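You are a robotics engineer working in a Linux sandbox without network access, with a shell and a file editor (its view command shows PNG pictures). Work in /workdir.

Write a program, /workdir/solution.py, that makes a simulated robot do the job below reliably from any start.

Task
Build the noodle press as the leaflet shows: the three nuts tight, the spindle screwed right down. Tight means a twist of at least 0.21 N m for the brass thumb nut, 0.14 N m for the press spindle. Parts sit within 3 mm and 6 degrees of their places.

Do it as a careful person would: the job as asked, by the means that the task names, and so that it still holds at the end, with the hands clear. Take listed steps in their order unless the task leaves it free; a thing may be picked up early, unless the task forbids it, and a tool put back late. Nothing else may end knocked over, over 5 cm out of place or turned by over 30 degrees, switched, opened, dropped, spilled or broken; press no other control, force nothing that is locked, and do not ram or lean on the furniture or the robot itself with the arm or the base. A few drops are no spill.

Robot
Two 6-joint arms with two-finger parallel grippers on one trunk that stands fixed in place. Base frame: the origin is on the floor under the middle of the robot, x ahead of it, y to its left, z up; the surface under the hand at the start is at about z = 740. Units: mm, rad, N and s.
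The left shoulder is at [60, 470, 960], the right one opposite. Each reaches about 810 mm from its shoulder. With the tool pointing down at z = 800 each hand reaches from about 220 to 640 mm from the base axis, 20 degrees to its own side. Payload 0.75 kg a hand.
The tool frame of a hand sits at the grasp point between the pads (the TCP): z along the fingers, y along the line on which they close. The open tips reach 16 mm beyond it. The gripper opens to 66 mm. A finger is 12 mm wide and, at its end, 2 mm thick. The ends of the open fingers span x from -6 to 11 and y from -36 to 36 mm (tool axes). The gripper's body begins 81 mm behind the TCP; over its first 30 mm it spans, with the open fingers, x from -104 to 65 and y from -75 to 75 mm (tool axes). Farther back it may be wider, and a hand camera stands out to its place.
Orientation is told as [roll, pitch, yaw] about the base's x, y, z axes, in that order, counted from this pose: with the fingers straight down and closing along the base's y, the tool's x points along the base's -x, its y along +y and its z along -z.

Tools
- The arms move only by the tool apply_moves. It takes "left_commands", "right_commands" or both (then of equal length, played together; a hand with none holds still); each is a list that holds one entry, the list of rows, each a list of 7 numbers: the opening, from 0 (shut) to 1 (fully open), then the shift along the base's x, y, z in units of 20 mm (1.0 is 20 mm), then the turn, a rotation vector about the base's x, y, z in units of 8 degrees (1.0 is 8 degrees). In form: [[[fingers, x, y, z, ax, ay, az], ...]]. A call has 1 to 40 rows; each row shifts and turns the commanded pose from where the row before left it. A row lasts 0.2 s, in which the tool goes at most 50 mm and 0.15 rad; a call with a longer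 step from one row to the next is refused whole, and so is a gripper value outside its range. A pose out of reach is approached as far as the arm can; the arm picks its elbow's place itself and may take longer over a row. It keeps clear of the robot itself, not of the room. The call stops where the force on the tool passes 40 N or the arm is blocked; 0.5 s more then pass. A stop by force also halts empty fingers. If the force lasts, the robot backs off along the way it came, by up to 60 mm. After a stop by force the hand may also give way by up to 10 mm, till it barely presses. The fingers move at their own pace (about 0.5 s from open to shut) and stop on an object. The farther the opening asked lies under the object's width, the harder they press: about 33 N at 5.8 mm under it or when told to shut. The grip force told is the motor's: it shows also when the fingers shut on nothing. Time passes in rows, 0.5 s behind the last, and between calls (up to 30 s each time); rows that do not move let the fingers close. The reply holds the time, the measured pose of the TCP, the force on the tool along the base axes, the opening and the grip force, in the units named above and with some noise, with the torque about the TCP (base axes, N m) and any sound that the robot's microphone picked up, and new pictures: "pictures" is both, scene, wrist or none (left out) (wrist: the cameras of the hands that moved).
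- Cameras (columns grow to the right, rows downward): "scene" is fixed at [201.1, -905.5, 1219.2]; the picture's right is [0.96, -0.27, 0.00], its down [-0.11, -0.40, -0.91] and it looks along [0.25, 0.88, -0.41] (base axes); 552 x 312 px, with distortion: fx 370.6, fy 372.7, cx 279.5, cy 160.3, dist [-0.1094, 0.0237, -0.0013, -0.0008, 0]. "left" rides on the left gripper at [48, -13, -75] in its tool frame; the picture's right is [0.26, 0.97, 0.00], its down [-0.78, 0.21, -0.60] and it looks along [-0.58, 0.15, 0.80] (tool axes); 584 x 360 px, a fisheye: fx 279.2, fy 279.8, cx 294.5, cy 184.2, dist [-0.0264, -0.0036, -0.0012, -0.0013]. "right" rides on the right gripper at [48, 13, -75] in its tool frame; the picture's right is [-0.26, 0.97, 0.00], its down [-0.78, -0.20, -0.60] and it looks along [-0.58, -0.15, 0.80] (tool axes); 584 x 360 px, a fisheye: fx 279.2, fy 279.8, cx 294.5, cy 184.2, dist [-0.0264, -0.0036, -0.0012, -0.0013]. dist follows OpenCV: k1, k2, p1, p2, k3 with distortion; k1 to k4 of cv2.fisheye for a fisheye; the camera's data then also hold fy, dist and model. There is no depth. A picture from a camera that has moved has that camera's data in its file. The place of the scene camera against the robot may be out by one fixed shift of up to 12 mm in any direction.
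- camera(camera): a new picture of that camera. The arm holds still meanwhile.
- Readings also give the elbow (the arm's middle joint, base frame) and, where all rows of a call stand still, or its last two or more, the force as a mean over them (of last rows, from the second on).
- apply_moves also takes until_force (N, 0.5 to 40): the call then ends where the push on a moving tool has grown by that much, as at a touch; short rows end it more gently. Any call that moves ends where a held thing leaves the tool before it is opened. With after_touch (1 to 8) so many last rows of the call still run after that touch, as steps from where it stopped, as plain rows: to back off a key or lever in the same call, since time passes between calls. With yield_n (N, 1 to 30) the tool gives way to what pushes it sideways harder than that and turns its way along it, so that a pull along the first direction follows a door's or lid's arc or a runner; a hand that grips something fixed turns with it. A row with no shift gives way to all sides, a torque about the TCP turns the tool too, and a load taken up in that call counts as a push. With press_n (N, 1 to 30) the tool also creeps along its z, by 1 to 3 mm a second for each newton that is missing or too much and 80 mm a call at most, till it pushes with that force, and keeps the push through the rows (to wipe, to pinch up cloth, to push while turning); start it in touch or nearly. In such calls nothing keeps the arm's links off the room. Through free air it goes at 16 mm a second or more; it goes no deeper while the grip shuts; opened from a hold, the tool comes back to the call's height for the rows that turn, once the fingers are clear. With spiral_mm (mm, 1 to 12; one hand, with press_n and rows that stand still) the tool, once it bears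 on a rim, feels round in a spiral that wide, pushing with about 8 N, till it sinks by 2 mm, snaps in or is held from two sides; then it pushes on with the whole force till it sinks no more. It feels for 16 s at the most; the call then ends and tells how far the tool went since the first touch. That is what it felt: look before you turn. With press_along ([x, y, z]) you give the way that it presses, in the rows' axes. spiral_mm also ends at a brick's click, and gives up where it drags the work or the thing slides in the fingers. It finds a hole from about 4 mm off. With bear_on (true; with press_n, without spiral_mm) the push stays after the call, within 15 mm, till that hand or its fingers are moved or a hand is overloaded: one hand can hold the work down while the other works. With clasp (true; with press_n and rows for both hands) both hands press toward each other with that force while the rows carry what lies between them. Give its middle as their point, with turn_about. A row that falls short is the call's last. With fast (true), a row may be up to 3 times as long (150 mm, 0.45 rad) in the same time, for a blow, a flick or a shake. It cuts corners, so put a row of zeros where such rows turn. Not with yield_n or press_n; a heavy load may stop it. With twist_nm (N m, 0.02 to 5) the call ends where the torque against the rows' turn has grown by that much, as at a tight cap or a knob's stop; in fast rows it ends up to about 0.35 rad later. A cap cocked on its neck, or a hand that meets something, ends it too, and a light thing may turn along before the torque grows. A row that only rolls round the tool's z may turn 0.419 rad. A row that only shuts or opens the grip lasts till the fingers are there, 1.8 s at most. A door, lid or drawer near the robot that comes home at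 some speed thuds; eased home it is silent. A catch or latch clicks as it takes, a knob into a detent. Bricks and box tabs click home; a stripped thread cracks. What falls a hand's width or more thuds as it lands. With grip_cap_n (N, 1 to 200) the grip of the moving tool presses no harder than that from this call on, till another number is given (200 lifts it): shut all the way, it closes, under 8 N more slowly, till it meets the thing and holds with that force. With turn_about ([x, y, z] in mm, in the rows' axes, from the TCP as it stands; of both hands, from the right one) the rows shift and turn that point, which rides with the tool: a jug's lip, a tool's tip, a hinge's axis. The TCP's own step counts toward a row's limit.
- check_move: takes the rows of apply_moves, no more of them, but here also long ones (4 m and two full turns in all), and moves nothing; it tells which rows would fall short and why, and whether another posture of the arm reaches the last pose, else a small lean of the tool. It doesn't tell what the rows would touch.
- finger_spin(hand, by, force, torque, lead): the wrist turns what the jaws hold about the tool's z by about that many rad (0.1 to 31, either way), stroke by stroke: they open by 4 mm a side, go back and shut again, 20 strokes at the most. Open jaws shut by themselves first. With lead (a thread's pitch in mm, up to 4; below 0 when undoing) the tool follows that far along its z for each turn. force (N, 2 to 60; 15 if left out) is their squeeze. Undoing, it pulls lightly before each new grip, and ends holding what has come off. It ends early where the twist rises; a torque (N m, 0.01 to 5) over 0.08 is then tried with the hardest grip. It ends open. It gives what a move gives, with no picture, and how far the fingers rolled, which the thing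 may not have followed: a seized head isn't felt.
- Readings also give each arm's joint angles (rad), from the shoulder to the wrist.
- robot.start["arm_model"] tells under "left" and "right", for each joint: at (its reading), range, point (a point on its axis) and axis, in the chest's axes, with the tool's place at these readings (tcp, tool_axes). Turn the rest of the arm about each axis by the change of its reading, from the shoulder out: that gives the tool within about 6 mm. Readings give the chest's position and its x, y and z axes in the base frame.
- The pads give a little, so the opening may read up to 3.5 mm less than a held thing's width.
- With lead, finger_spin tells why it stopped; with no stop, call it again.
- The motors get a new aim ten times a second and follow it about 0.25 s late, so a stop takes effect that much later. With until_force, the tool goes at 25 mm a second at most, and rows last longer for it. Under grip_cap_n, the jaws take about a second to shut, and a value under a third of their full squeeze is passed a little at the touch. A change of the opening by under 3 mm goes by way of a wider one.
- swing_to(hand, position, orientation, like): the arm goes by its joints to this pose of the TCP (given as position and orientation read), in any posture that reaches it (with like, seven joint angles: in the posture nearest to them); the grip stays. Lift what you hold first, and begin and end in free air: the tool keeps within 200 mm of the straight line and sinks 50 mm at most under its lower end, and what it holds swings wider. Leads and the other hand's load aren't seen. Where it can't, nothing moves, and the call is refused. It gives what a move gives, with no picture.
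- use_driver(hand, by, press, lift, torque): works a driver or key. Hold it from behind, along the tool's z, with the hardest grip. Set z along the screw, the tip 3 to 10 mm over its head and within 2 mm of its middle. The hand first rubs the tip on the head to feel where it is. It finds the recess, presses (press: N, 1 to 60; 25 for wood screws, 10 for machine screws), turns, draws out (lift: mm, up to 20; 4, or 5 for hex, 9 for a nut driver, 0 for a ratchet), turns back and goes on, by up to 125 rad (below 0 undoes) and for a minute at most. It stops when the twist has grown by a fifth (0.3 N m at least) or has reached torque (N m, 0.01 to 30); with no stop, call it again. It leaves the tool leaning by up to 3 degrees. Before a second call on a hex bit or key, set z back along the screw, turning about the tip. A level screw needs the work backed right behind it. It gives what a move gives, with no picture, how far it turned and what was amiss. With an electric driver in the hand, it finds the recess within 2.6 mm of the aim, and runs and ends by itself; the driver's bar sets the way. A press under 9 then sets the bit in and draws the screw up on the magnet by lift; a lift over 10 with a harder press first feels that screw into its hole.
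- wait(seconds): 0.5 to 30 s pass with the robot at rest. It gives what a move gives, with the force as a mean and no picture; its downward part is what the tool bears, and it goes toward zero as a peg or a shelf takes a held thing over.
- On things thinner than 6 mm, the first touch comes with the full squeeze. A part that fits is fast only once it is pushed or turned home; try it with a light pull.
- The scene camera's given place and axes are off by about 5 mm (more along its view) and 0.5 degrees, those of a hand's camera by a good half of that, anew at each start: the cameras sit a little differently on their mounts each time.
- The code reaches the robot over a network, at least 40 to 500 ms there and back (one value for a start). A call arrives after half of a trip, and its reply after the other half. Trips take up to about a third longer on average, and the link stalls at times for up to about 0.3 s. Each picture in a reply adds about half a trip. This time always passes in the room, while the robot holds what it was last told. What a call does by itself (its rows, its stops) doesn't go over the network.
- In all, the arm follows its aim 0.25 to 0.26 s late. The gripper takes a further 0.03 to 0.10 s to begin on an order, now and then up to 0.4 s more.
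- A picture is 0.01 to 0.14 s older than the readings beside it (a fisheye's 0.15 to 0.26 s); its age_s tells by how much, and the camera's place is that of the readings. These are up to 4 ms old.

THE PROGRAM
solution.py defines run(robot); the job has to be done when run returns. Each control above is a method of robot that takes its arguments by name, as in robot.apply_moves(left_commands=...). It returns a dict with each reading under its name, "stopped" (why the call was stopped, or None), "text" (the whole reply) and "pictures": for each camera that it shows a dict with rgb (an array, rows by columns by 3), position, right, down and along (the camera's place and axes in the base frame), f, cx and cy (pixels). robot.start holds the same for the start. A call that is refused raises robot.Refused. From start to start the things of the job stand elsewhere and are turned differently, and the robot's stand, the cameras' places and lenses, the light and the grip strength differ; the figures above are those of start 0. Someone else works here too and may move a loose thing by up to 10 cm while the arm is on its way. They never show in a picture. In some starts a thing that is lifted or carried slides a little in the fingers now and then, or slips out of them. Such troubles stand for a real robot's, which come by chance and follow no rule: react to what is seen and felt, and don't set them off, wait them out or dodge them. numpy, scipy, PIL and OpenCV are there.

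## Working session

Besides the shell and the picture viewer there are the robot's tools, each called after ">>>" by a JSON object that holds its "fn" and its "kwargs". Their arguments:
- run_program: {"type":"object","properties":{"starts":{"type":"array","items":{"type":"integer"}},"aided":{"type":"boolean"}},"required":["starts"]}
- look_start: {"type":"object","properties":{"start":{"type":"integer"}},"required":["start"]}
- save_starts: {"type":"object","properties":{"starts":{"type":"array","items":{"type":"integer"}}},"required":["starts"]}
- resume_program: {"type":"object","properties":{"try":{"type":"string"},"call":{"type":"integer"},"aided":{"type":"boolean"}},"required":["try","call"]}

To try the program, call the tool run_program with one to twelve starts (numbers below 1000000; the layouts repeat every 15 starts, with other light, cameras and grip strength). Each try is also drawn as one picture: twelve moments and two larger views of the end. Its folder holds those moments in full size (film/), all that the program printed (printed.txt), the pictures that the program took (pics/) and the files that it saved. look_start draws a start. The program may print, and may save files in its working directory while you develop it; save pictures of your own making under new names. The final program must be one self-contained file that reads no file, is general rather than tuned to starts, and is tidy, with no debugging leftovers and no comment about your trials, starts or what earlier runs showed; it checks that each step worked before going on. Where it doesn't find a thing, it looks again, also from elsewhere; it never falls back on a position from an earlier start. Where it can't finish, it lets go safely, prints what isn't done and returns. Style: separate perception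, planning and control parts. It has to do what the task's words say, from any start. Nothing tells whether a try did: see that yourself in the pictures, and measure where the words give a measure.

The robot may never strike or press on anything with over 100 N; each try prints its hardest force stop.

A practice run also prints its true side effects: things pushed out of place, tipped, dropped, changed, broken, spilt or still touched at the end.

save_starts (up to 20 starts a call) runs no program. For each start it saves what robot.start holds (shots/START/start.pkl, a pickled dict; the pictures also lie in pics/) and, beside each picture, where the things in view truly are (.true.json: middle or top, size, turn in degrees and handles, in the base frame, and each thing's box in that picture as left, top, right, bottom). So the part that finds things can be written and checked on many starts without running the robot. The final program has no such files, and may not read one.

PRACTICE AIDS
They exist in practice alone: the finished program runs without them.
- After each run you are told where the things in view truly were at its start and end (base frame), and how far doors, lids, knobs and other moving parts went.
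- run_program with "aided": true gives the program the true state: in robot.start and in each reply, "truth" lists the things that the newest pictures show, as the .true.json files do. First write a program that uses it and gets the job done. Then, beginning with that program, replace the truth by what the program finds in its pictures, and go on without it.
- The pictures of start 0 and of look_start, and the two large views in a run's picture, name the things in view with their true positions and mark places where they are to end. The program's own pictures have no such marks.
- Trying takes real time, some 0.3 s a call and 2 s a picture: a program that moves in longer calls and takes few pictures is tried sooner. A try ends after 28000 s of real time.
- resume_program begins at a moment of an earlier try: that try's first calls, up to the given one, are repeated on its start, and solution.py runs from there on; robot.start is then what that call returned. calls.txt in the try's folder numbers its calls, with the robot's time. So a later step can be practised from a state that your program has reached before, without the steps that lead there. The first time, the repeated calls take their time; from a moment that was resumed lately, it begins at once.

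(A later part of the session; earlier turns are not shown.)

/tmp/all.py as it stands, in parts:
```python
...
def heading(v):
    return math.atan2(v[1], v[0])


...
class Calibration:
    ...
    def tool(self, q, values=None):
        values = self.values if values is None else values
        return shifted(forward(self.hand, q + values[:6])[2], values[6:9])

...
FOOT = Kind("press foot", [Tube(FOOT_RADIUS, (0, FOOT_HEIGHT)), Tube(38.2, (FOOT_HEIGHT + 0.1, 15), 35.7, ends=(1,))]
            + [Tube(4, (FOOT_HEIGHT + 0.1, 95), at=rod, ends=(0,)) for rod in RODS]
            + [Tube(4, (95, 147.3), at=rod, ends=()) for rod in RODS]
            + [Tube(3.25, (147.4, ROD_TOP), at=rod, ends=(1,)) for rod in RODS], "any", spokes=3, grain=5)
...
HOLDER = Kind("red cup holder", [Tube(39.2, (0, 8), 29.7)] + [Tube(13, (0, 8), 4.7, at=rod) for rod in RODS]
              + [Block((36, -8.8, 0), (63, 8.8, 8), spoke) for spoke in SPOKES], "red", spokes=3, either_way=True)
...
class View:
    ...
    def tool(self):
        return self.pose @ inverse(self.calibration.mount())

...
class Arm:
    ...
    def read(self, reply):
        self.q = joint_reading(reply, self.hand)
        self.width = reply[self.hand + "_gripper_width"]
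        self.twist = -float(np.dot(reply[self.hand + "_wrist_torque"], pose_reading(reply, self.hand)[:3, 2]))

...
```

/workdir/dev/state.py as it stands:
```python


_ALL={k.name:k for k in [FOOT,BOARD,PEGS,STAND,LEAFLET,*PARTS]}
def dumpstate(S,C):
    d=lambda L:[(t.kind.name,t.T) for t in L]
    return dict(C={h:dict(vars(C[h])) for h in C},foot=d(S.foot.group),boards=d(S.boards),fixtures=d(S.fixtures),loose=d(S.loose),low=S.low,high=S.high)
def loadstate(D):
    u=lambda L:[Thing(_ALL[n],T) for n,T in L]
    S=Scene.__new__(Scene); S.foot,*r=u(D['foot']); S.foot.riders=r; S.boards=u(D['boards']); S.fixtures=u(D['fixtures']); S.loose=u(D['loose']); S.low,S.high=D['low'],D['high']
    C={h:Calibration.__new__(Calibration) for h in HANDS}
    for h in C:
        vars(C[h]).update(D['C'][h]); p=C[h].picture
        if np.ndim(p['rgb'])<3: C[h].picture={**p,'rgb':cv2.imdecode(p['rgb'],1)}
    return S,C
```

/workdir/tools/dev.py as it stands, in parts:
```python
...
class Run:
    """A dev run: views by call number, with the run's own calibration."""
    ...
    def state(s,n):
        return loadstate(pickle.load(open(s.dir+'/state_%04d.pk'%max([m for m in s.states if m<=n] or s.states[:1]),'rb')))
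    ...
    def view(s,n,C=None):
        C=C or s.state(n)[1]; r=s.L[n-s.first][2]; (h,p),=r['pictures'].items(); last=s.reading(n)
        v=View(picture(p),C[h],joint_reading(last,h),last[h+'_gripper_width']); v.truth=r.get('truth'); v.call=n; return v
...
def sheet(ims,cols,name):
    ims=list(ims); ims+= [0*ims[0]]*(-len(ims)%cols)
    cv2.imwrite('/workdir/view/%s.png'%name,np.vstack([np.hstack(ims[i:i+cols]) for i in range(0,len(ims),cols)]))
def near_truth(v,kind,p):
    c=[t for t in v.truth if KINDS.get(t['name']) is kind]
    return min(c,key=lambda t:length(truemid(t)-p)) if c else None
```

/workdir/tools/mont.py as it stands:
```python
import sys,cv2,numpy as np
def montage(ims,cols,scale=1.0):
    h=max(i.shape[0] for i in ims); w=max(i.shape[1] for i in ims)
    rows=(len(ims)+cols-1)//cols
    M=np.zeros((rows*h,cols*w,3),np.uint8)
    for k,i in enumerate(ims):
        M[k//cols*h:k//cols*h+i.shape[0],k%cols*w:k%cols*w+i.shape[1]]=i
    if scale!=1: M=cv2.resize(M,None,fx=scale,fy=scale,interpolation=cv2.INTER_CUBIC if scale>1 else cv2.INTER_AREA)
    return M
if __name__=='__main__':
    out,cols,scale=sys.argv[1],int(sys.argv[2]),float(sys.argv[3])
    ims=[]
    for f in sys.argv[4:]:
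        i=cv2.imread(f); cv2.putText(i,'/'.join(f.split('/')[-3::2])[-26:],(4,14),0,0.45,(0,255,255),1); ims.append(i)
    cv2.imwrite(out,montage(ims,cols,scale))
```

```bash
cd /workdir; python tools/tr.py 021_start87 520-660 | grep -v "track.*foot" | cut -c1-200 | head -150
```

```text
523 1167s let go, miss (1.4,-1.9,7.2)(-0.1,-0.3,0.3) w16.7
526 1170s seated 0.45 short (401,-48.4,840.4) t0.2 err(-1,-1.4,-2.6) t0 gap (1.2,-1.9,-2.1)(0,-0.1,0)
526 1170s state, cpu 180
526 1170s CARRY right bridge (521,-370.8,763.5) t0.0 err(0,-3.2,1.5) t0 lean 12>12 w30 to (349,-95,865) drop 0
529 1181s track 0.73 bridge (520.9,-371.3,761.9) t0.0 err(-0.2,-3.6,-0.1) t0
533 1189s close True w30.2 miss (1.1,0.3,1.2)(-0.4,0.1,-0.1)
534 1196s enter
535 1196s held 0.71 bridge (346.9,-94.7,912) t0.5 err(-1.2,-2.8,0) t0 slid (0.3,0.1,0)(-0.6,-0.6,-0.2)
535 1196s seat gap (2.4,-3.2,-34.4)(-0.2,0.5,0.1) miss (-1.2,0.6,-4.1)(-0.4,0.3,-0.6) w30.2
537 1202s push, miss (0,-0.5,0.1)(0,0,-0.2)
539 1204s held 0.70 bridge (349,-98.1,893.7) t0.4 err(-1,-3.3,0.7) t1 slid (0.1,0,-0.1)(0,-0.2,-0.1)
539 1204s seat gap (0.7,0.4,-16.4)(-0.4,0.3,-0.2) miss (0,0,2.6)(0.4,-0.1,0.1) w30.2
539 1204s entered
540 1206s let go, miss (-0.2,-0.2,3.5)(0.2,-0.3,0.1) w30.2
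543 1209s seated 0.67 bridge (349.2,-97.9,878.4) t0.8 err(-1.8,-3.1,0.4) t0 gap (-0.5,-0.1,1.1)(0.2,-0.8,-0.2)
543 1209s state, cpu 183
543 1209s CARRY left nut (448.7,65.4,758) t0.0 err(-1.3,-1.6,1) t0 lean 12>12 w28 to (282,-78,883) drop 0
546 1219s track 0.52 nut (449.2,67.2,756.2) t0.0 err(-0.8,0.2,-0.8) t0
550 1226s close True w27.8 miss (-0.1,-0.2,1.7)(0.2,0.2,-0.2)
551 1233s enter
552 1233s held 0.62 nut (282.5,-76.5,910.2) t1.3 err(-2.5,-1.5,-1.8) t1 slid (1.1,0.3,-0.1)(-0.3,0.2,0.1)
552 1233s seat gap (-1.3,1.1,-19.9)(-1,0.1,0) miss (0.3,-0.2,-2)(1.1,0.2,-0.1) w27.8
555 1240s push, miss (0.3,-0.1,1.2)(-0.1,-0.2,0.1)
556 1242s wiggle, miss (1.1,-1.3,8.4)(-0.7,-0.4,0.1)
558 1246s held 0.65 nut (281.4,-75,892) t0.3 err(-2.6,-1,-1) t0 slid (-0.3,0,0.2)(-0.3,0.4,0.1)
558 1246s seat gap (-0.3,0,-1.5)(0.3,0.4,0) miss (0.3,0.4,4.4)(-0.7,-0.2,0.2) w27.8
558 1246s entered
559 1247s let go, miss (1.3,-1.2,8.4)(-0.9,-0.4,0.2) w27.8
562 1251s seated 0.40 nut (282.6,-76,890.1) t1.7 err(-3.4,1,-1.9) t28 gap (1,-0.6,0.2)(1.3,0.1,0)
562 1251s state, cpu 186
562 1251s CARRY left nut (590.3,95.5,758) t0.0 err(-0.7,-0.5,1) t0 lean 24>24 w28 to (401,-48,882) drop 0
564 1257s track 0.63 nut (589.3,96.7,756.8) t0.0 err(-1.7,0.7,-0.2) t0
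570 1270s close True w27.9 miss (-1,2.5,4.4)(0.6,0.3,0.1)
571 1275s enter
572 1275s held 0.70 nut (401.7,-48.8,913.7) t0.5 err(-2.3,-0.8,-1.3) t1 slid (-0.7,0.1,3.4)(0.2,-0.5,-0.1)
572 1275s seat gap (-2.1,1.2,-23.3)(-0.3,-0.4,0) miss (-0.2,0,4.7)(0.5,0.4,-0.1) w27.9
576 1284s push, miss (1.4,0,4.1)(-0.3,-0.4,0.3)
577 1287s wiggle, miss (2.2,-2.2,6.6)(-0.8,-0.4,0.1)
579 1290s held 0.66 nut (400.4,-47.5,892.4) t6.3 err(-1.6,-0.5,-0.6) t6 slid (1.3,-0.1,-1)(0.4,6.7,-0.2)
579 1290s seat gap (-0.4,-0.6,-1.8)(-3.8,-4.7,0) miss (1.5,-0.7,4.3)(-0.5,-0.1,0.1) w27.9
579 1290s entered
580 1292s let go, miss (1.9,-1.1,7.4)(-0.4,-0.2,0.2) w27.9
583 1294s seated 0.68 nut (400.6,-48.1,889.4) t0.4 err(-1.4,-1.1,-1.6) t0 gap (0.9,0,-1.4)(0.2,0,0)
583 1294s state, cpu 188
583 1294s CARRY left nut (521.1,131.9,757.9) t0.0 err(-0.9,-0.1,0.9) t0 lean 0>0 w28 to (308,66,750) DOWN drop 0
585 1301s track 0.57 nut (520.5,132.9,756) t0.0 err(-1.5,0.9,-1) t0
591 1313s close True w27.6 miss (1.1,-0.1,2.3)(-0.1,-0.1,0)
593 1319s held 0.47 nut (306.7,66.8,784) t0.9 err(-1.3,-0.2,-2) t2 slid (0.8,0.2,0.9)(0.3,-0.8,0)
596 1326s let go, miss (-0.2,-0.5,1.9)(0.2,0,0) w27.6
599 1329s track 0.51 nut (308.3,65.5,755.6) t0.0 err(-1.7,-0.5,-1.4) t0
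599 1329s state, cpu 191
599 1329s !! SETBACK no way to take the nut to its place
599 1329s RECOVER [308.5 65.8 750. ]
609 1355s track 0.56 nut (306.8,63.7,756.4) t0.0 err(-3.2,-2.3,-0.6) t0
609 1355s state, cpu 197
609 1355s CARRY right nut (306.8,63.7,756.4) t0.0 err(-3.2,-2.3,-0.6) t0 lean 12>12 w28 to (364,-166,884) drop 0
612 1371s track 0.55 nut (308.5,62.8,755.8) t0.0 err(-1.5,-3.2,-1.2) t0
616 1379s close True w27.6 miss (-0.6,2.3,0.9)(0.6,-0.2,0.1)
617 1386s enter
618 1386s held 0.67 nut (363.3,-163.9,913.1) t0.5 err(-0.7,-2.9,0.1) t0 slid (0.6,-0.1,-1.1)(0.3,0.3,-0.1)
618 1386s seat gap (2,-1.9,-21)(0.3,-0.2,0) miss (0,2.3,-0.8)(-0.1,-0.1,-0.1) w27.6
619 1389s push, miss (0.4,-0.4,-1.3)(-0.1,-0.1,0.1)
621 1391s held 0.68 nut (366.2,-165.6,891.5) t0.5 err(-0.8,-2.6,0.5) t0 slid (-0.1,0,-0.1)(0,1.1,0)
621 1391s seat gap (-0.7,-0.1,0.7)(0.2,-0.2,0) miss (1.1,0.3,1.9)(0.3,-0.5,0.2) w27.5
621 1391s entered
621 1391s let go, miss (1.1,0.3,1.9)(0.3,-0.5,0.2) w27.5
624 1395s seated 0.69 nut (366.1,-165.4,890.9) t0.6 err(-0.9,-2.4,-0.1) t0 gap (0.8,0.3,-1.1)(0.1,0.8,0)
624 1395s state, cpu 200
624 1395s SCREW nut (281.6,-76.7,891.3) t0.4 err(-3.4,0.3,-0.7) t27
627 1405s screw 0.20 nut (282.1,-79.2,880.6) t0.5 err(-2.9,-2.2,-11.4) t27 gap (0.3,-1.2,-1.7)(0,0.1,0.1)
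627 1405s !! SETBACK the nut is not on its thread
627 1405s RECOVER [349.5 -97.4 815.4]
638 1432s hint 0.61 nut (283.5,-80.7,891.9) t17.3 err(-1.5,-3.7,-0.1) t27 gap (0.9,-1.6,1.3)(15,8.6,0.1)
638 1432s state, cpu 205
638 1432s CARRY right nut (283.5,-80.7,891.9) t17.3 err(-1.5,-3.7,-0.1) t27 lean 17>0 w28 to (282,-77,884) drop 0
640 1443s track 0.59 nut (284.6,-80.3,891.7) t26.3 err(-0.4,-3.3,-0.3) t27
644 1452s close True w27.5 miss (-0.4,0.4,1.2)(0,-0.6,0)
645 1457s enter
646 1457s held 0.54 nut (281,-76.8,914.1) t1.6 err(-1,-2.8,0.1) t2 slid (-0.4,-0.1,-0.1)(0.1,-0.6,0)
646 1457s seat gap (1.1,-0.7,-23.1)(-1.7,0.2,0) miss (-0.7,-0.1,1.2)(1.2,0.3,0.2) w27.5
650 1467s push, miss (-0.5,-0.9,-1.5)(0,0.2,0.1)
652 1469s held 0.61 nut (282.7,-76.9,890.5) t0.4 err(-1.3,-2.9,-0.5) t0 slid (0.2,0,0)(0.1,0.9,0)
652 1469s seat gap (-0.3,-0.3,0.6)(0.3,-0.2,0) miss (0.7,0.9,2.1)(0.4,-0.3,0.2) w27.4
652 1469s entered
652 1469s let go, miss (0.7,0.9,2.1)(0.4,-0.3,0.2) w27.4
655 1473s seated 0.59 nut (283,-76.9,889.9) t0.2 err(-1,-2.9,-1.1) t0 gap (0.2,0.4,-1)(-0.1,0,0)
655 1473s state, cpu 207
655 1473s SCREW nut (401.7,-49.3,890.6) t0.2 err(-0.3,-2.3,-0.4) t0
657 1482s screw 0.57 nut (399.5,-50.3,890.1) t0.7 err(-2.5,-3.3,-0.9) t0 gap (-0.4,0.4,7.1)(0.1,0,0.1)
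```

```bash
cd /workdir; python tools/tr.py 021_start87 210-440 | grep -v "track.*foot" | cut -c1-200 | head -170
```

```text
210 469s seated 0.42 long (400.4,-47,782.9) t0.3 err(-1.6,0,-0.1) t0 gap (-0.8,0.7,0.8)(-0.4,-0.4,0)
210 469s state, cpu 76
210 469s CARRY left holder (607.4,250.7,754) t0.0 err(-0.7,0.1,0) t0 lean 24>24 w10 to (350,-96,812) drop 15
213 479s track 0.74 holder (606,253.1,754.4) t0.0 err(-2.1,2.4,0.4) t0
218 488s close True w10.7 miss (2.1,-2.3,5.2)(-0.3,-0.4,0.2)
221 507s enter
222 507s held 0.46 holder (348.5,-93.3,900.2) t4.2 err(-2.8,-0.3,-0.8) t1 slid (0.1,0.5,0)(-0.4,-3,-1)
222 507s seat gap (-0.1,-1.8,-85.8)(-2.8,-3.2,-1.2) miss (-1,2.8,-7.9)(0.6,0.5,0.6) w10.7
225 513s held 0.44 holder (347.8,-96.1,899.2) t1.0 err(-2.4,-0.3,-0.8) t3 slid (0,0,0.1)(-0.1,-0.6,-0.3)
225 513s seat gap (0.6,0.8,-84.6)(-0.1,-0.9,-0.1) miss (-0.6,-1.2,-7.4)(0.1,0.3,-0.2) w10.7
228 520s push, miss (-0.1,-0.4,1.5)(-0.1,0.1,0)
229 522s wiggle, miss (2.4,-2.6,10.5)(-1.3,-0.8,0.3)
231 526s held 0.42 holder (347.9,-95.1,892.6) t1.8 err(-2,-0.5,-0.4) t0 slid (-0.9,0.2,0.7)(0.3,-2.9,-0.6)
231 526s seat gap (0.6,0.2,-78.3)(-1.3,-1.3,-0.6) miss (0,0.1,10.6)(-1.2,-0.6,0) w10.7
233 528s held 0.43 holder (347.8,-96.4,911.5) t3.8 err(-2.3,0.4,-0.5) t1 slid (0.2,-0.1,-0.1)(0.5,-1.4,-0.3)
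233 528s seat gap (0.5,1.3,-96.8)(-2.8,-2.7,-1.2) miss (-0.2,-1.2,5.4)(-0.7,-0.2,0.1) w10.7
236 534s held 0.43 holder (348,-92.1,900.5) t0.4 err(-2.9,-0.5,-0.5) t3 slid (0,0,0)(-0.1,0.1,-0.1)
236 534s seat gap (0,-2.9,-85.9)(-0.2,0.1,-0.4) miss (0.1,2.7,-6.7)(0.5,0,0.2) w10.7
240 543s push, miss (1.3,-1.1,-2.5)(-0.1,-0.2,0.2)
241 546s wiggle, miss (1.4,-2.4,10.2)(-0.9,-0.7,-0.3)
243 549s held 0.41 holder (345.7,-93.3,892.6) t2.4 err(-2.3,0.3,-0.4) t0 slid (-1.3,0,0.5)(0.8,-3.3,-0.5)
243 549s seat gap (3,-1.6,-78.1)(-2.1,-1,-0.7) miss (-0.4,1.8,10.5)(-0.8,-0.7,0) w10.7
245 552s held 0.42 holder (344.5,-97.1,910.4) t2.7 err(-2.2,0.2,-0.6) t1 slid (0,0,0.1)(-0.1,0.5,-0.1)
245 552s seat gap (3.9,1.9,-95.9)(-2,-1.6,-0.2) miss (-1.6,-1.8,4.6)(-0.4,0,-0.6) w10.7
249 561s push, miss (-0.2,1,-2.7)(0.3,0.3,-0.3)
250 564s wiggle, miss (3.1,-2.1,9.6)(-1.6,-0.7,0.3)
252 567s held 0.38 holder (351.2,-93.1,892.8) t2.1 err(-2.8,-0.5,-0.2) t0 slid (-0.7,-0.1,-0.5)(0.3,-3.5,-0.5)
252 567s seat gap (-3,-2.1,-78.1)(-1.2,-1.6,-0.9) miss (1.7,0.5,9.9)(-1.3,-0.7,0.4) w10.6
254 570s held 0.40 holder (349.6,-93.4,902.5) t3.3 err(-2.1,0,-0.5) t1 slid (0,0,-0.1)(-0.1,0.2,0.1)
254 570s seat gap (-1.2,-1.5,-87.8)(-2.3,-2.4,-0.3) miss (0.3,0,-4.4)(-0.2,0.1,0.1) w10.6
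258 580s push, miss (-1.1,0.4,-2.9)(0.1,0.1,-0.2)
259 582s wiggle, miss (1.2,-2.4,10.2)(-1.3,-0.8,-0.1)
261 585s held 0.36 holder (347.5,-93.4,892.4) t1.0 err(-3.2,0,-0.6) t0 slid (-1.1,0,0.5)(0.6,-2.5,-0.1)
261 585s seat gap (0.4,-1.3,-77.6)(-0.7,-0.7,-1) miss (0.5,-0.8,10.4)(-1.6,-0.6,0) w10.4
263 588s held 0.38 holder (347.4,-93.1,902.5) t3.3 err(-2.4,0.2,-0.5) t1 slid (0.2,0,-0.2)(-0.2,-0.7,-0.2)
263 588s seat gap (0.9,-2,-87.9)(-2.5,-2,-1) miss (0.4,-0.8,-3.7)(-0.1,0.1,0) w10.4
267 598s push, miss (0.2,0.4,-2.8)(0,0.1,0.3)
268 600s wiggle, miss (0.4,-2.9,10)(-1.2,-0.6,-0.6)
270 603s held 0.39 holder (348.4,-99.1,892.2) t1.7 err(-3.2,0,-0.8) t0 slid (-0.9,-0.1,0.5)(0.5,-2.9,0.3)
270 603s seat gap (-1.1,4.7,-77.8)(-1.8,-0.9,-0.3) miss (-0.5,-2.2,10.1)(-1.2,-0.7,-0.4) w10.4
272 606s held 0.40 holder (347.1,-97.3,898.7) t2.5 err(-2.5,-0.2,-0.3) t1 slid (0.1,0.1,0.3)(-0.1,0.8,-0.1)
272 606s seat gap (0.8,2,-84)(-1.9,-1.5,0.9) miss (-1.7,-0.6,-7.1)(0.1,0.2,-0.3) w10.4
276 616s push, miss (0.3,-0.1,-0.6)(-0.5,-0.2,0.2)
277 618s wiggle, miss (0.7,-2.9,9.6)(-1.1,-0.3,-0.4)
279 621s held 0.39 holder (345.1,-96.3,892.6) t1.4 err(-2.5,-0.3,-0.4) t0 slid (-0.4,-0.1,-0.3)(-0.2,-2.6,0.4)
279 621s seat gap (2.6,1.4,-78.1)(-0.9,-1,0.6) miss (0.2,-2.4,9.8)(-1.2,-0.3,-0.4) w10.2
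281 624s held 0.38 holder (345.1,-96.1,896.9) t1.7 err(-2.4,-1,-1.1) t4 slid (-2,0.6,4.3)(-1.4,2.1,-0.9)
281 624s seat gap (2.5,0.8,-82.7)(0,-1.9,0.7) miss (0,-1.4,-5.4)(0.5,0.5,-0.2) w10.1
285 634s push, miss (-0.7,0,-1.3)(0,0.1,-0.2)
286 636s wiggle, miss (1.4,-1.1,8.2)(-0.8,-0.6,0.1)
288 639s held 0.30 holder (348.7,-92.8,890.8) t1.7 err(-3.2,-0.8,-1.2) t2 slid (1.7,-0.2,0.2)(1.2,-0.7,1.1)
288 639s held 0.30 holder (348.7,-92.8,890.8) t1.7 err(-3.2,-0.8,-1.2) t2 slid (1.7,-0.2,0.2)(1.2,-0.7,1.1)
288 639s seat gap (-1.4,-1.8,-76.2)(-1,1.4,-0.5) miss (-0.1,1,7.1)(-0.8,-0.4,0) w9.8
288 639s wiggle, miss (-0.1,1,7.1)(-0.8,-0.4,0)
290 645s held 0.33 holder (350.2,-94,888.8) t3.4 err(-1.9,-1.7,-3.2) t4 slid (0.4,-0.5,1.2)(1.5,1.2,0.6)
290 645s held 0.33 holder (350.2,-94,888.8) t3.4 err(-1.9,-1.7,-3.2) t4 slid (0.4,-0.5,1.2)(1.5,1.2,0.6)
290 645s seat gap (-3,-0.8,-73.5)(-1.2,3.3,-1) miss (0.5,0.2,5.7)(-0.5,-0.2,0.2) w9.7
290 645s wiggle, miss (0.5,0.2,5.7)(-0.5,-0.2,0.2)
291 649s stopped: stopped in row 10 (left hand): the held thing left the tool ['0.03'] {}
291 649s !! SETBACK the left arm was stopped in row 10 (left hand): the held thing left the tool
291 649s RECOVER [349.8 -96.1 813.5]
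303 680s track 0.57 short (273.6,-213.7,763.1) t0.0 err(-1.4,-3.7,1.1) t0
303 680s hint 0.07 holder (350.8,-95.2,804.4) t4.6 err(-18.1,-13.4,30.4) t17 gap (1.4,2,-12.6)(-3.5,3,0.6)
303 680s state, cpu 105
303 680s !! SETBACK no way to take the holder to its place
303 680s RECOVER None
333 759s track 0.79 bridge (520.5,-370.6,763.2) t0.0 err(-0.5,-2.9,1.2) t0
333 759s track 0.72 short (314.2,288.4,772.9) t0.0 err(-1.8,-0.6,0.9) t0
333 759s track 0.72 short (364.4,122.5,771.8) t0.0 err(-1.6,-1.5,-0.2) t0
333 759s track 0.73 cup (344.5,-333.8,775.8) t0.0 err(-0.5,-3.8,0.8) t0
333 759s track 0.65 nut (589.3,94.5,757.7) t0.0 err(-1.7,-1.5,0.7) t0
333 759s track 0.62 piston (299.1,137.4,780.2) t0.0 err(-1.9,-1.6,-0.8) t0
333 759s track 0.70 spindle (516.8,-279.6,783.4) t0.0 err(-1.2,-3.6,1.4) t0
333 759s track 0.63 nut (520.2,130.9,756.2) t0.0 err(-1.8,-1.1,-0.8) t0
333 759s track 0.70 nut (448.9,65.5,757) t0.0 err(-1.1,-1.5,0) t0
333 759s track 0.68 short (274,-213.8,763.5) t0.0 err(-1,-3.8,1.5) t0
333 759s track 0.57 holder (365.7,-86.5,769.8) t19.5 err(-3.2,-4.8,-4.2) t17
333 759s state, cpu 129
333 759s !! SETBACK no way to take the holder to its place
333 759s RECOVER None
366 826s track 0.79 bridge (521,-370.8,763.5) t0.0 err(0,-3.2,1.5) t0
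366 826s track 0.72 short (314.1,288.7,771.8) t0.0 err(-1.9,-0.3,-0.2) t0
366 826s track 0.71 short (364.3,122.7,771.9) t0.0 err(-1.7,-1.3,-0.1) t0
366 826s track 0.72 cup (344.3,-334,775.8) t0.0 err(-0.7,-4,0.8) t0
366 826s track 0.62 nut (590.3,95.5,758) t0.0 err(-0.7,-0.5,1) t0
366 826s track 0.66 piston (299.1,137.5,780.4) t0.0 err(-1.9,-1.5,-0.6) t0
366 826s track 0.64 spindle (517.2,-279.8,783.5) t0.0 err(-0.8,-3.8,1.5) t0
366 826s track 0.64 nut (521.1,131.9,757.9) t0.0 err(-0.9,-0.1,0.9) t0
366 826s track 0.64 nut (449.1,65.9,756.7) t0.0 err(-0.9,-1.1,-0.3) t0
366 826s track 0.71 short (274,-213.9,763.4) t0.0 err(-1,-3.9,1.4) t0
366 826s track 0.58 holder (367.1,-84.9,772.6) t19.5 err(-1.8,-3.2,-1.4) t17
366 826s state, cpu 148
366 826s CARRY left holder (367.1,-84.9,772.6) t19.5 err(-1.8,-3.2,-1.4) t17 lean 38>24 w17 to (349,-97,813) drop 0
370 847s track 0.71 holder (368,-80,775.6) t17.3 err(-0.9,1.7,1.6) t17
373 852s track 0.71 holder (368.4,-80.4,777.3) t16.7 err(-0.6,1.3,3.3) t17
380 866s close True w17.5 miss (2.6,-1.5,9.9)(-0.6,-0.3,0.3)
381 874s stopped: stopped in row 33 (left hand): the held thing left the tool ['06'] {}
381 874s !! SETBACK the left arm was stopped in row 33 (left hand): the held thing left the tool
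381 874s RECOVER [367.1 -84.9 772.6]
392 899s track 0.59 short (364.1,121.4,773.7) t0.0 err(-1.9,-2.6,1.7) t0
392 899s track 0.50 piston (298.7,136.5,781.3) t0.0 err(-2.3,-2.5,0.3) t0
392 899s track 0.62 nut (448.7,65.4,758) t0.0 err(-1.3,-1.6,1) t0
392 899s track 0.57 short (273.8,-213.8,763.4) t0.0 err(-1.2,-3.8,1.4) t0
392 899s hint 0.02 holder (347.5,-96.9,809.3) t1.0 err(-102.5,28.7,48.3) t16 gap (-1.6,0.5,-7.7)(0,-1,-0.9)
392 899s state, cpu 159
392 899s CARRY right holder (447,-128.7,745.7) t4.0 err(-3,-3.1,-15.3) t16 lean 4>0 w10 to (349,-97,813) drop 0
394 911s track 0.49 holder (448,-127.5,748.5) t1.8 err(-2.1,-1.9,-12.5) t16
399 921s close True w11.6 miss (0.8,-1.6,2.1)(0,-0.2,-0.2)
400 926s enter
401 926s held 0.73 holder (347.5,-96.2,912.1) t4.3 err(-1.3,-3,0.1) t5 slid (0.3,-0.2,-3.3)(0.7,4.1,0.1)
401 926s seat gap (2.5,-1.6,-95.8)(3.6,-2.3,0.1) miss (-1.8,1.2,-0.8)(0,0.4,-0.2) w10.8
404 931s held 0.73 holder (350.4,-97.5,906.5) t0.5 err(-1.4,-2.4,0.5) t0 slid (0,0,0.1)(0.2,-0.1,0)
404 931s seat gap (-0.7,-0.2,-90.7)(-0.2,0.3,0) miss (0.8,0.2,-2.1)(0.1,0,-0.1) w10.8
408 941s push, miss (-0.1,0.9,2.7)(0.2,0.1,0)
410 943s held 0.71 holder (348.9,-97.5,886.7) t0.5 err(-1.9,-2.3,0.7) t0 slid (0,0,0.1)(0,0.2,0)
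410 943s seat gap (0.8,-0.5,-69.9)(-0.6,0.5,0) miss (-0.4,0.2,2.7)(0.5,-0.4,-0.1) w10.8
410 943s entered
414 949s let go, miss (-0.2,-0.1,3.6)(0.3,-0.4,0.2) w10.8
417 953s seated 0.71 holder (349.7,-98.3,817.4) t0.2 err(-1.1,-3.1,0.4) t0 gap (-0.4,-0.2,1.2)(0.2,-0.1,-0.2)
417 953s state, cpu 163
417 953s CARRY right cup (344.3,-334,775.8) t0.0 err(-0.7,-4,0.8) t0 lean 0>0 w55 to (350,-98,792) drop 5
419 962s track 0.67 cup (345,-333.8,776.5) t0.0 err(0,-3.8,1.5) t0
422 968s close True w55.5 miss (0.1,0.3,0.2)(0,-0.1,0.2)
424 974s held 0.63 cup (350.6,-96.8,920.1) t2.6 err(-1.4,-2.8,1.1) t1 slid (-2,0,6)(0.1,-2.6,0)
424 974s track 0.58 holder (350.2,-98.7,816) t0.3 err(-0.7,-3.6,-1) t0
424 974s seat gap (-0.5,-3,-103.3)(-2.6,0,0) miss (0.7,0.3,-3.5)(0.1,0.7,0.2) w55.4
425 977s enter
426 977s held 0.69 cup (348.5,-101.3,857.2) t1.5 err(-1.5,-3.3,-0.8) t3 slid (0.8,-0.2,2.2)(0.1,1.3,0)
426 977s track 0.59 holder (349.9,-98.3,816.7) t0.3 err(-1,-3.1,-0.3) t0
426 977s seat gap (1.6,3.6,-40)(1.2,-0.6,0) miss (-1.6,-2.2,-1.4)(-0.1,0.3,0.1) w55.4
430 987s push, miss (1.6,1.7,2.2)(0.3,-0.3,-0.2)
432 989s held 0.68 cup (349.8,-97.9,838.5) t0.4 err(-1.2,-2.9,-1.5) t1 slid (-0.1,0.1,0.1)(-0.1,-0.1,0)
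432 989s track 0.60 holder (349.8,-98.6,816.9) t0.5 err(-1.1,-3.4,-0.1) t0
432 989s seat gap (-0.2,-0.9,-21.1)(-0.6,0.2,0) miss (0.2,0.4,4.4)(0.4,-0.2,0.2) w55.4
432 989s entered
434 994s let go, miss (0.3,0.7,1.5)(0.5,-0.3,0.1) w55.4
437 996s seated 0.65 cup (350.1,-97.8,819.7) t1.3 err(-0.9,-2.8,1.7) t0 gap (0,1.1,2.2)(1.5,0.2,-0.1)
437 996s state, cpu 169
437 996s CARRY right piston (298.7,136.5,781.3) t0.0 err(-2.3,-2.5,0.3) t0 lean 24>24 w16 to (350,-97,795) drop 5
439 1002s track 0.63 piston (299.8,135.8,778.9) t0.0 err(-1.2,-3.2,-2.1) t0
```

```bash
cd /workdir; cat tools/dev.py; cat src/30_view.py src/31_sweep.py
```

```text
import glob,pickle,sys,time,os
_src=''.join(open(f).read() for f in sorted(glob.glob('/workdir/src/*.py')))
open('/tmp/all.py','w').write(_src)
exec(compile(_src,'/tmp/all.py','exec'))
exec(open('/workdir/tools/mont.py').read().split('if __name__')[0])
np.set_printoptions(suppress=True,linewidth=200,precision=2)
KINDS={'iron press foot':FOOT,'catch dish':DISH,'long steel sleeve':LONG_SLEEVE,'short black sleeve':SHORT_SLEEVE,'red cup holder':HOLDER,'brass noodle cup':CUP,'piston':PISTON,'blue bridge':BRIDGE,'brass thumb nut':NUT,'press spindle':SPINDLE}
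def readlog(run):
    if os.path.exists(run+'/log.pkl'):
        return [('start',{},e[1]) if len(e)==2 else e for e in pickle.load(open(run+'/log.pkl','rb'))]
    f=open(run+'/log.pk','rb'); L=[]
    while True:
        try: L.append(pickle.load(f))
        except Exception: return L
def picture(p):
    return p if np.ndim(p['rgb'])==3 else {**p,'rgb':cv2.imdecode(p['rgb'],1)}
def loadviews(run,limit=999,first=False):
    L=readlog(run); C={h:Calibration(h,L[0][2]) for h in HANDS}; V=[]; last={}
    for i,(n,k,r) in enumerate(L):
        if 'left_position' in r or 'right_position' in r: last={**last,**r}
        if i==0 and not first: continue
        for h,p in (r.get('pictures') or {}).items():
            if h in HANDS and len(V)<limit:
                v=View(picture(p),C[h],joint_reading(last,h),last[h+'_gripper_width']); v.truth=r.get('truth'); v.call=i; V.append(v)
    return V,C
def truths(V):
    T=[]
    for v in V:
        for t in v.truth or []:
            if not any(u['name']==t['name'] and length(np.subtract(u['centre'],t['centre']))<6 for u in T): T.append(t)
    return T
def truemid(t):
    c=np.array(t['centre'],float)
    if KINDS.get(t['name']) in (HOLDER,BRIDGE): c=c-rot_z(np.radians(t['yaw']))@[0,17.6,0]
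    return c
def truething(t):
    k=KINDS[t['name']]; p=truemid(t); p[2]=t['foot_top_z'][0]
    return Thing(k,pose(rot_z(np.radians(t['yaw'])),p))
def overlay(v,things,sc=1,blockers=None,mask=True,spacing=5):
    im=cv2.resize(v.rgb[...,::-1],None,fx=sc,fy=sc,interpolation=cv2.INTER_CUBIC).copy()
    if mask:
        cs,_=cv2.findContours(cv2.resize(v.clear,None,fx=sc,fy=sc),cv2.RETR_LIST,cv2.CHAIN_APPROX_NONE); cv2.drawContours(im,cs,-1,(255,0,255),1)
    bl=[p for t in things for p in t.group if p.kind is not BOARD] if blockers is None else blockers
    for o in things:
        for q in (v.project(v.edges(o,bl,spacing)[0])+.5)*sc-.5: cv2.circle(im,(int(q[0]*8),int(q[1]*8)),6,(0,255,0),-1,cv2.LINE_AA,3)
    return im
SURV=sorted(glob.glob('/workdir/runs/01[34]_start*'))
def ground(run):
    V,C=loadviews(run,16)
    for h in HANDS: calibrate_mount([v for v in V if v.calibration.hand==h])
    for v in V: v.place()
    foot,boards=find_ground(V); return V,C,foot,boards
def cached(run):
    f='/tmp/g_%s.pk'%os.path.basename(run)
    if not os.path.exists(f):
        V,C,foot,boards=ground(run); l=find_leaflet(V,boards)
        pickle.dump(({h:vars(C[h]) for h in C},[v.twist for v in V],[t.T for t in [foot,l,*boards]]),open(f,'wb'))
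    c,tw,Ts=pickle.load(open(f,'rb')); V,C=loadviews(run,16)
    for h in C: vars(C[h]).update(c[h])
    for v,t in zip(V,tw): v.twist=t; v.place()
    foot,l,*boards=[Thing(k,T) for k,T in zip([FOOT,LEAFLET,BOARD,BOARD],Ts)]
    balance(V,boards); return V,C,foot,boards,l
exec(open('/workdir/dev/state.py').read())

class Run:
    """A dev run: views by call number, with the run's own calibration."""
    def __init__(s,name):
        s.dir='/workdir/runs/'+name; s.L=readlog(s.dir); s.first=int(open(s.dir+'/trace.txt').readline().split()[0])
        s.states=sorted(int(f[-7:-3]) for f in glob.glob(s.dir+'/state_*.pk'))
    def state(s,n):
        return loadstate(pickle.load(open(s.dir+'/state_%04d.pk'%max([m for m in s.states if m<=n] or s.states[:1]),'rb')))
    def reading(s,n):
        last={}
        for _,_,r in s.L[max(0,n-s.first-4):n-s.first+1]: last.update(r)
        return last
    def cams(s,lo=0,hi=99999): return [i+s.first for i,e in enumerate(s.L) if e[0]=='camera' and lo<=i+s.first<=hi]
    def view(s,n,C=None):
        C=C or s.state(n)[1]; r=s.L[n-s.first][2]; (h,p),=r['pictures'].items(); last=s.reading(n)
        v=View(picture(p),C[h],joint_reading(last,h),last[h+'_gripper_width']); v.truth=r.get('truth'); v.call=n; return v
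def crop(v,point,half=70,sc=4,things=(),spacing=3):
    im=overlay(v,list(things),sc,mask=False,spacing=spacing); c=(v.project(np.array(point,float))*sc).astype(int); h=half*sc
    im=cv2.copyMakeBorder(im,h,h,h,h,cv2.BORDER_CONSTANT); c=np.clip(c,0,[584*sc,360*sc])
    im=im[c[1]:c[1]+2*h,c[0]:c[0]+2*h].copy(); cv2.putText(im,str(getattr(v,'call','')),(4,16),0,.55,(0,255,255),1); return im
def sheet(ims,cols,name):
    ims=list(ims); ims+= [0*ims[0]]*(-len(ims)%cols)
    cv2.imwrite('/workdir/view/%s.png'%name,np.vstack([np.hstack(ims[i:i+cols]) for i in range(0,len(ims),cols)]))
def near_truth(v,kind,p):
    c=[t for t in v.truth if KINDS.get(t['name']) is kind]
    return min(c,key=lambda t:length(truemid(t)-p)) if c else None


# ======================================================================================
# Perception: pictures, and fitting shapes to their edges
# ======================================================================================

def sampled(image, pixels, border=cv2.BORDER_CONSTANT):
    """The image's values at an array of (column, row) pairs."""
    flat = np.asarray(pixels, np.float32).reshape(-1, 2)
    padded = np.resize(flat, (len(flat) // 1024 + 1, 1024, 2)) if len(flat) > 1024 else np.resize(flat, (1, len(flat) + 1, 2))
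    values = cv2.remap(image, padded, None, cv2.INTER_LINEAR, borderMode=border)
    return values.reshape(-1, *image.shape[2:])[:len(flat)].reshape(np.shape(pixels)[:-1] + image.shape[2:])


def blurred(image, sigma):
    return cv2.GaussianBlur(image, (0, 0), sigma)


def ramp(values, zero, one):
    return np.clip((values - zero) / (one - zero), 0, 1)


class View:
    """A picture from a hand's camera. Its twist is the part of its pose that the calibration does not explain."""

    SPREAD = np.array([0.003, 0.003, 0.003, 0.9, 0.9, 0.9])

    def __init__(self, picture, calibration, q, width):
        self.rgb = np.asarray(picture["rgb"])
        self.focus, self.centre = np.array([picture["f"], picture["fy"]]), np.array([picture["cx"], picture["cy"]])
        self.distortion = np.array(picture["dist"])
        self.calibration, self.q, self.width = calibration, q, width
        self.twist = np.zeros(6)
        self.place()

    def place(self):
        self.pose = nudged(self.calibration.tool(self.q) @ self.calibration.mount(), self.twist)
        self.eye = self.pose[:3, 3]

    @property
    def tool(self):
        return self.pose @ inverse(self.calibration.mount())

    def project(self, points, camera=None):
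        camera = self.pose if camera is None else camera
        local = (points - camera[:3, 3]) @ camera[:3, :3]
        radius = np.hypot(local[..., 0], local[..., 1]) + 1e-9
        angle = np.arctan2(radius, local[..., 2])
        square, k = np.minimum(angle, 1.4) ** 2, self.distortion
        bent = angle * (1 + square * (k[0] + square * (k[1] + square * (k[2] + square * k[3]))))
        return local[..., :2] * (bent / radius)[..., None] * self.focus + self.centre

    def slopes(self, points, camera=None):
        """The points' pixels, and how these move per mm along each axis."""
        pixels = self.project(points + np.vstack([np.zeros(3), np.eye(3) * 0.01])[:, None], camera)
        return pixels[0], np.moveaxis(pixels[1:] - pixels[0], 0, -1) / 0.01

    def clear(self):
        """255 where the picture shows the room, 0 on the fingers and beyond the lens's circle."""
        rows, columns = self.rgb.shape[:2]
        mask = np.zeros((rows, columns), np.uint8)
        cv2.circle(mask, (columns // 2, rows // 2), int(0.485 * columns), 255, -1)
        for piece in FINGER_PIECES:
            for corners in on_fingers(piece, self.width):
                points = np.linspace(corners[:, None], corners[None], 7).reshape(-1, 3)
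                cv2.fillConvexPoly(mask, cv2.convexHull(self.project(points, self.calibration.mount()).astype(np.int32)), 0)
        return cv2.erode(mask, np.ones((5, 5), np.uint8), borderValue=0)

    def shows(self, pixels):
        return sampled(self.clear, pixels) == 255

    def white(self):
        """The brightness of well-lit ground."""
        return max(40.0, float(np.percentile(self.rgb[..., 1][self.clear > 0], 80)))

    def smooth(self):
        return blurred(self.rgb.astype(np.float32), 0.6)

    def grain(self):
        """The edges in the picture: their direction as a doubled angle, at a length that saturates with contrast."""
        image = blurred(np.sqrt(self.rgb.astype(np.float32) / self.white + 0.04), 0.9)
        gx, gy = (cv2.Sobel(image, -1, *order) / 8 for order in ((1, 0), (0, 1)))
        xx, yy, xy = (gx * gx).sum(2), (gy * gy).sum(2), (gx * gy).sum(2)
        field = np.stack([xx - yy, 2 * xy], -1) / (xx + yy + 0.022 ** 2)[..., None]
        return field * (self.clear > 0)[..., None]

    def unhidden(self, points, blockers):
        """Which of the points are in the picture, with none of the blockers before them."""
        seen = self.shows(self.project(points))
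        rays = unit(points - self.eye)
        for blocker in blockers:
            offset = blocker.middle - self.eye
            near = seen & (offset @ offset - (rays @ offset) ** 2 < blocker.kind.reach ** 2)
            if near.any():
                seen[near] = ~blocker.hides(points[near], self.eye)
        return seen

    def edges(self, thing, blockers=(), spacing=5.0):
        """Points on the edges of a thing and its snug riders that the picture should show, with their tangents."""
        points, tangents = [], []
        for part in [thing] + [rider for rider in thing.riders if rider.kind in SNUG_PARTS]:
            p, t = part.kind.edges(carried(inverse(part.T), self.eye), spacing / self.focus[0] * (2.5 if part.kind is BOARD else 1))
            points.append(carried(part.T, p))
            tangents.append(t @ part.T[:3, :3].T)
        points, tangents = np.vstack(points), np.vstack(tangents)
        seen = self.unhidden(points, {*thing.group, *blockers})
        return points[seen], tangents[seen]


def edge_normals(slopes, tangents):
    along = unit(np.einsum("nij,nj->ni", slopes, tangents))
    return np.stack([-along[:, 1], along[:, 0]], 1)


def profiles(image, pixels, normals, offsets):
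    """The image across each edge point, averaged a little along the edge."""
    line = pixels[:, None] + normals[:, None] * offsets[:, None]
    along = (normals[:, ::-1] * [1, -1])[:, None]
    return sampled(image, np.stack([line - 1.2 * along, line, line + 1.2 * along]), cv2.BORDER_REPLICATE).mean(0)


def nearest_edges(image, pixels, normals, sigma, faint):
    """How far along its normal each point lies from the likeliest edge near it, and how clear that edge is."""
    offsets = span(max(2, 2.5 * sigma) + 1, 0.5)
    values = profiles(image, pixels, normals, offsets)
    slope = length(values[:, 2:] - values[:, :-2])
    before, here, after = slope[:, :-2], slope[:, 1:-1], slope[:, 2:]
    merit = ((here >= after) & (here > before)) * here / (here + 4 * faint) * np.exp(-0.5 * (offsets[2:-2] / sigma) ** 2)
    best = np.arange(len(pixels)), merit.argmax(1)
    fraction = (before[best] - after[best]) / np.minimum(before[best] - 2 * here[best] + after[best], -1e-6)
    clarity = (merit[best] > 0) * here[best] ** 2 / (here[best] ** 2 + (2 * faint) ** 2)
    return offsets[2:-2][best[1]] + np.clip(fraction / 4, -0.5, 0.5), clarity


def edge_gaps(view, thing, pixels, normals, sigma):
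    return nearest_edges(view.smooth, pixels, normals, sigma, 0.02 * view.white)


def adjust(views, things, sigmas, blockers=(), cameras=True, calibrations=(), gaps=edge_gaps):
    """Moves the things, and if wished the cameras and calibrations, till the edges in the views agree with them.

    Each sigma gives one round, in which edges are sought about that many pixels off. Returns the share of each
    thing's edge points that met an edge, and their number.
    """
    blocks, size = {}, 0
    for owner in [*things, *(views if cameras else ()), *calibrations]:
        blocks[owner] = np.arange(size, size + (15 if owner in calibrations else 6))
        size += len(blocks[owner])
    levers = {view: view.calibration.camera_slopes(view.q) for view in views if view.calibration in blocks}
    for count, sigma in enumerate(sigmas):
        if count % 3 == 0:
            edges = {(view, thing): (*view.edges(thing, blockers), inverse(thing.T)) for view in views for thing in things}
        H, b = np.zeros((size, size)), np.zeros(size)
        met = {thing: np.zeros(2) for thing in things}
        for (view, thing), (points, tangents, back) in edges.items():
            if len(points) < 4:
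                continue
            moved = thing.T @ back
            points = carried(moved, points)
            pixels, slopes = view.slopes(points)
            normals = edge_normals(slopes, tangents @ moved[:3, :3].T)
            gap, clarity = gaps(view, thing, pixels, normals, sigma)
            met[thing] += (clarity * np.exp(-0.5 * (gap / 1.2) ** 2)).sum(), len(points)
            weight = clarity / (1 + (gap / (0.6 * sigma)) ** 2) / (0.4 + 0.2 * sigma) ** 2
            pull = np.einsum("ni,nij->nj", normals, slopes)
            columns = {thing: np.hstack([np.cross(points - thing.T[:3, 3], pull), pull])}
            if cameras:
                columns[view] = -np.hstack([np.cross(points - view.eye, pull), pull])
            if view in levers:
                columns[view.calibration] = columns[view] @ levers[view]
            A, index = np.hstack(list(columns.values())), np.concatenate([blocks[owner] for owner in columns])
            H[np.ix_(index, index)] += A.T @ (A * weight[:, None])
            b[index] += A.T @ (weight * gap)
        for owner, index in blocks.items():
            if owner in things:
                firmness, off = owner.firmness, twist_between(owner.expected, owner.T)
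            elif owner in calibrations:
                firmness, off = np.diag(1 / owner.spread), owner.values - owner.expected
            else:
                firmness, off = np.diag(1 / (View.SPREAD * max(1.0, sigma / 3))), owner.twist
            H[np.ix_(index, index)] += firmness.T @ firmness
            b[index] -= firmness.T @ firmness @ off
        step = np.linalg.solve(H, b)
        for thing in things:
            thing.move_to(nudged(thing.T, step[blocks[thing]]))
        for calibration in calibrations:
            calibration.values = calibration.values + step[blocks[calibration]]
        for view in views if cameras else ():
            view.twist = view.twist + step[blocks[view]]
            view.place()
    return {thing: (hits / (total + 8), total) for thing, (hits, total) in met.items()}


def calibrate_mount(views):
    """Finds how a camera sits on its hand from the outline of the open fingers."""
    view, calibration = views[0], views[0].calibration
    brightest = blurred(np.sort([v.rgb for v in views], 0)[-2].astype(np.float32), 0.6)
    points, tangents = [], []
    for first, second, start, end, count in FINGER_EDGES:
        for a, b in on_fingers(np.array([FINGER_CORNERS[first], FINGER_CORNERS[second]]), view.width):
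            points.append(a + np.linspace(start, end, count)[:, None] * (b - a))
            tangents.append(np.tile(unit(b - a), (count, 1)))
    points, tangents = np.vstack(points), np.vstack(tangents)
    fits, firmness = [], calibration.spread[9:] ** -2
    for shift in [np.zeros(3), *grid(*[(-3.5, 3.5)] * 3)]:
        twist = np.r_[0, 0, 0, shift]
        for sigma in (10, 8, 6, 4, 3, 2, 1.5, 1, 1):
            mount = nudged(calibration.told_mount, twist)
            pixels, slopes = view.slopes(points, mount)
            normals = edge_normals(slopes, tangents)
            gap, clarity = nearest_edges(brightest, pixels, normals, sigma, 8.0)
            weight = clarity / (1 + (gap / sigma) ** 2) / 0.5 ** 2
            pull = np.einsum("ni,nij->nj", normals, slopes)
            A = -np.hstack([np.cross(points - mount[:3, 3], pull), pull])
            twist = twist + np.linalg.solve(A.T @ (A * weight[:, None]) + np.diag(firmness), A.T @ (weight * gap) - firmness * twist)
        fits.append((np.mean(clarity * np.exp(-gap ** 2)), twist))
    quality, twist = max(fits, key=lambda fit: fit[0])
    calibration.values[9:] = calibration.expected[9:] = twist
    calibration.spread[9:] = np.repeat([0.001, 0.15], 3)
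    return quality


def sweep(views, thing, shifts, blockers=(), spacing=6.0):
    """How well the views' edges agree with the thing at each shift from its pose, from 0 to 1."""
    total, count = np.zeros(len(shifts)), 20
    for view in views:
        points, tangents = view.edges(thing, blockers, spacing)
        if len(points) > 3:
            pixels, slopes = view.slopes(points)
            nx, ny = edge_normals(slopes, tangents).T
            field = sampled(view.grain, pixels + (shifts @ slopes.reshape(-1, 3).T).reshape(len(shifts), -1, 2))
            total += field.reshape(len(shifts), -1) @ np.stack([nx * nx - ny * ny, 2 * nx * ny], 1).ravel()
            count += len(points)
    return total / count


def move_to_best(views, thing, poses, shifts, blockers=(), spacing=6.0, doubt=0.0):
    """Moves the thing to whichever of the poses, each tried at all shifts, fits best; doubt is taken off the scores."""
    scores = []
    for T in poses:
        thing.move_to(T)
        scores.append(sweep(views, thing, shifts, blockers, spacing))
    which, shift = np.unravel_index(np.argmax(np.array(scores) - doubt), (len(poses), len(shifts)))
    thing.move_to(shifted(poses[which], shifts[shift]))
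```

```bash
cd /workdir; cat > /tmp/a.py <<'E'
exec(open('/workdir/tools/dev.py').read())
R=Run('021_start87'); S,C=R.state(210)
ims=[]
for n in (213,222,231,243):
    v=R.view(n,C); t=near_truth(v,HOLDER,v.tool[:3,3]); print(n,t['centre'],t['yaw'],t['tilt'], v.tool[:3,3])
    im=cv2.resize(v.rgb[...,::-1],None,fx=1.5,fy=1.5); ims.append(im)
sheet(ims,2,'h87')
print(S.foot.T, np.degrees(heading(S.foot.T[:,0])), near_truth(v,FOOT,S.foot.middle))
E
python /tmp/a.py
```

```text
213 [623.0, 260.0, 754.0] -58.0 0 [574.22 240.73 801.06]
222 [365.0, -82.0, 901.0] -51.0 1 [ 318.56 -111.05  910.93]
231 [364.0, -84.0, 893.0] -53.0 0 [ 317.06 -111.34  903.26]
243 [362.0, -83.0, 893.0] -53.0 0 [ 314.23 -108.67  903.39]
[[  0.68   0.73   0.   349.7 ]
 [ -0.73   0.68  -0.01 -95.54]
 [ -0.01   0.     1.   738.78]
 [  0.     0.     0.     1.  ]] -47.16749724421422 {'name': 'iron press foot', 'centre': [351.0, -95.0, 814.0], 'size': [190.0, 190.0, 149.0], 'yaw': -167.0, 'tilt': 0, 'foot_top_z': [740.0, 889.0]}
```

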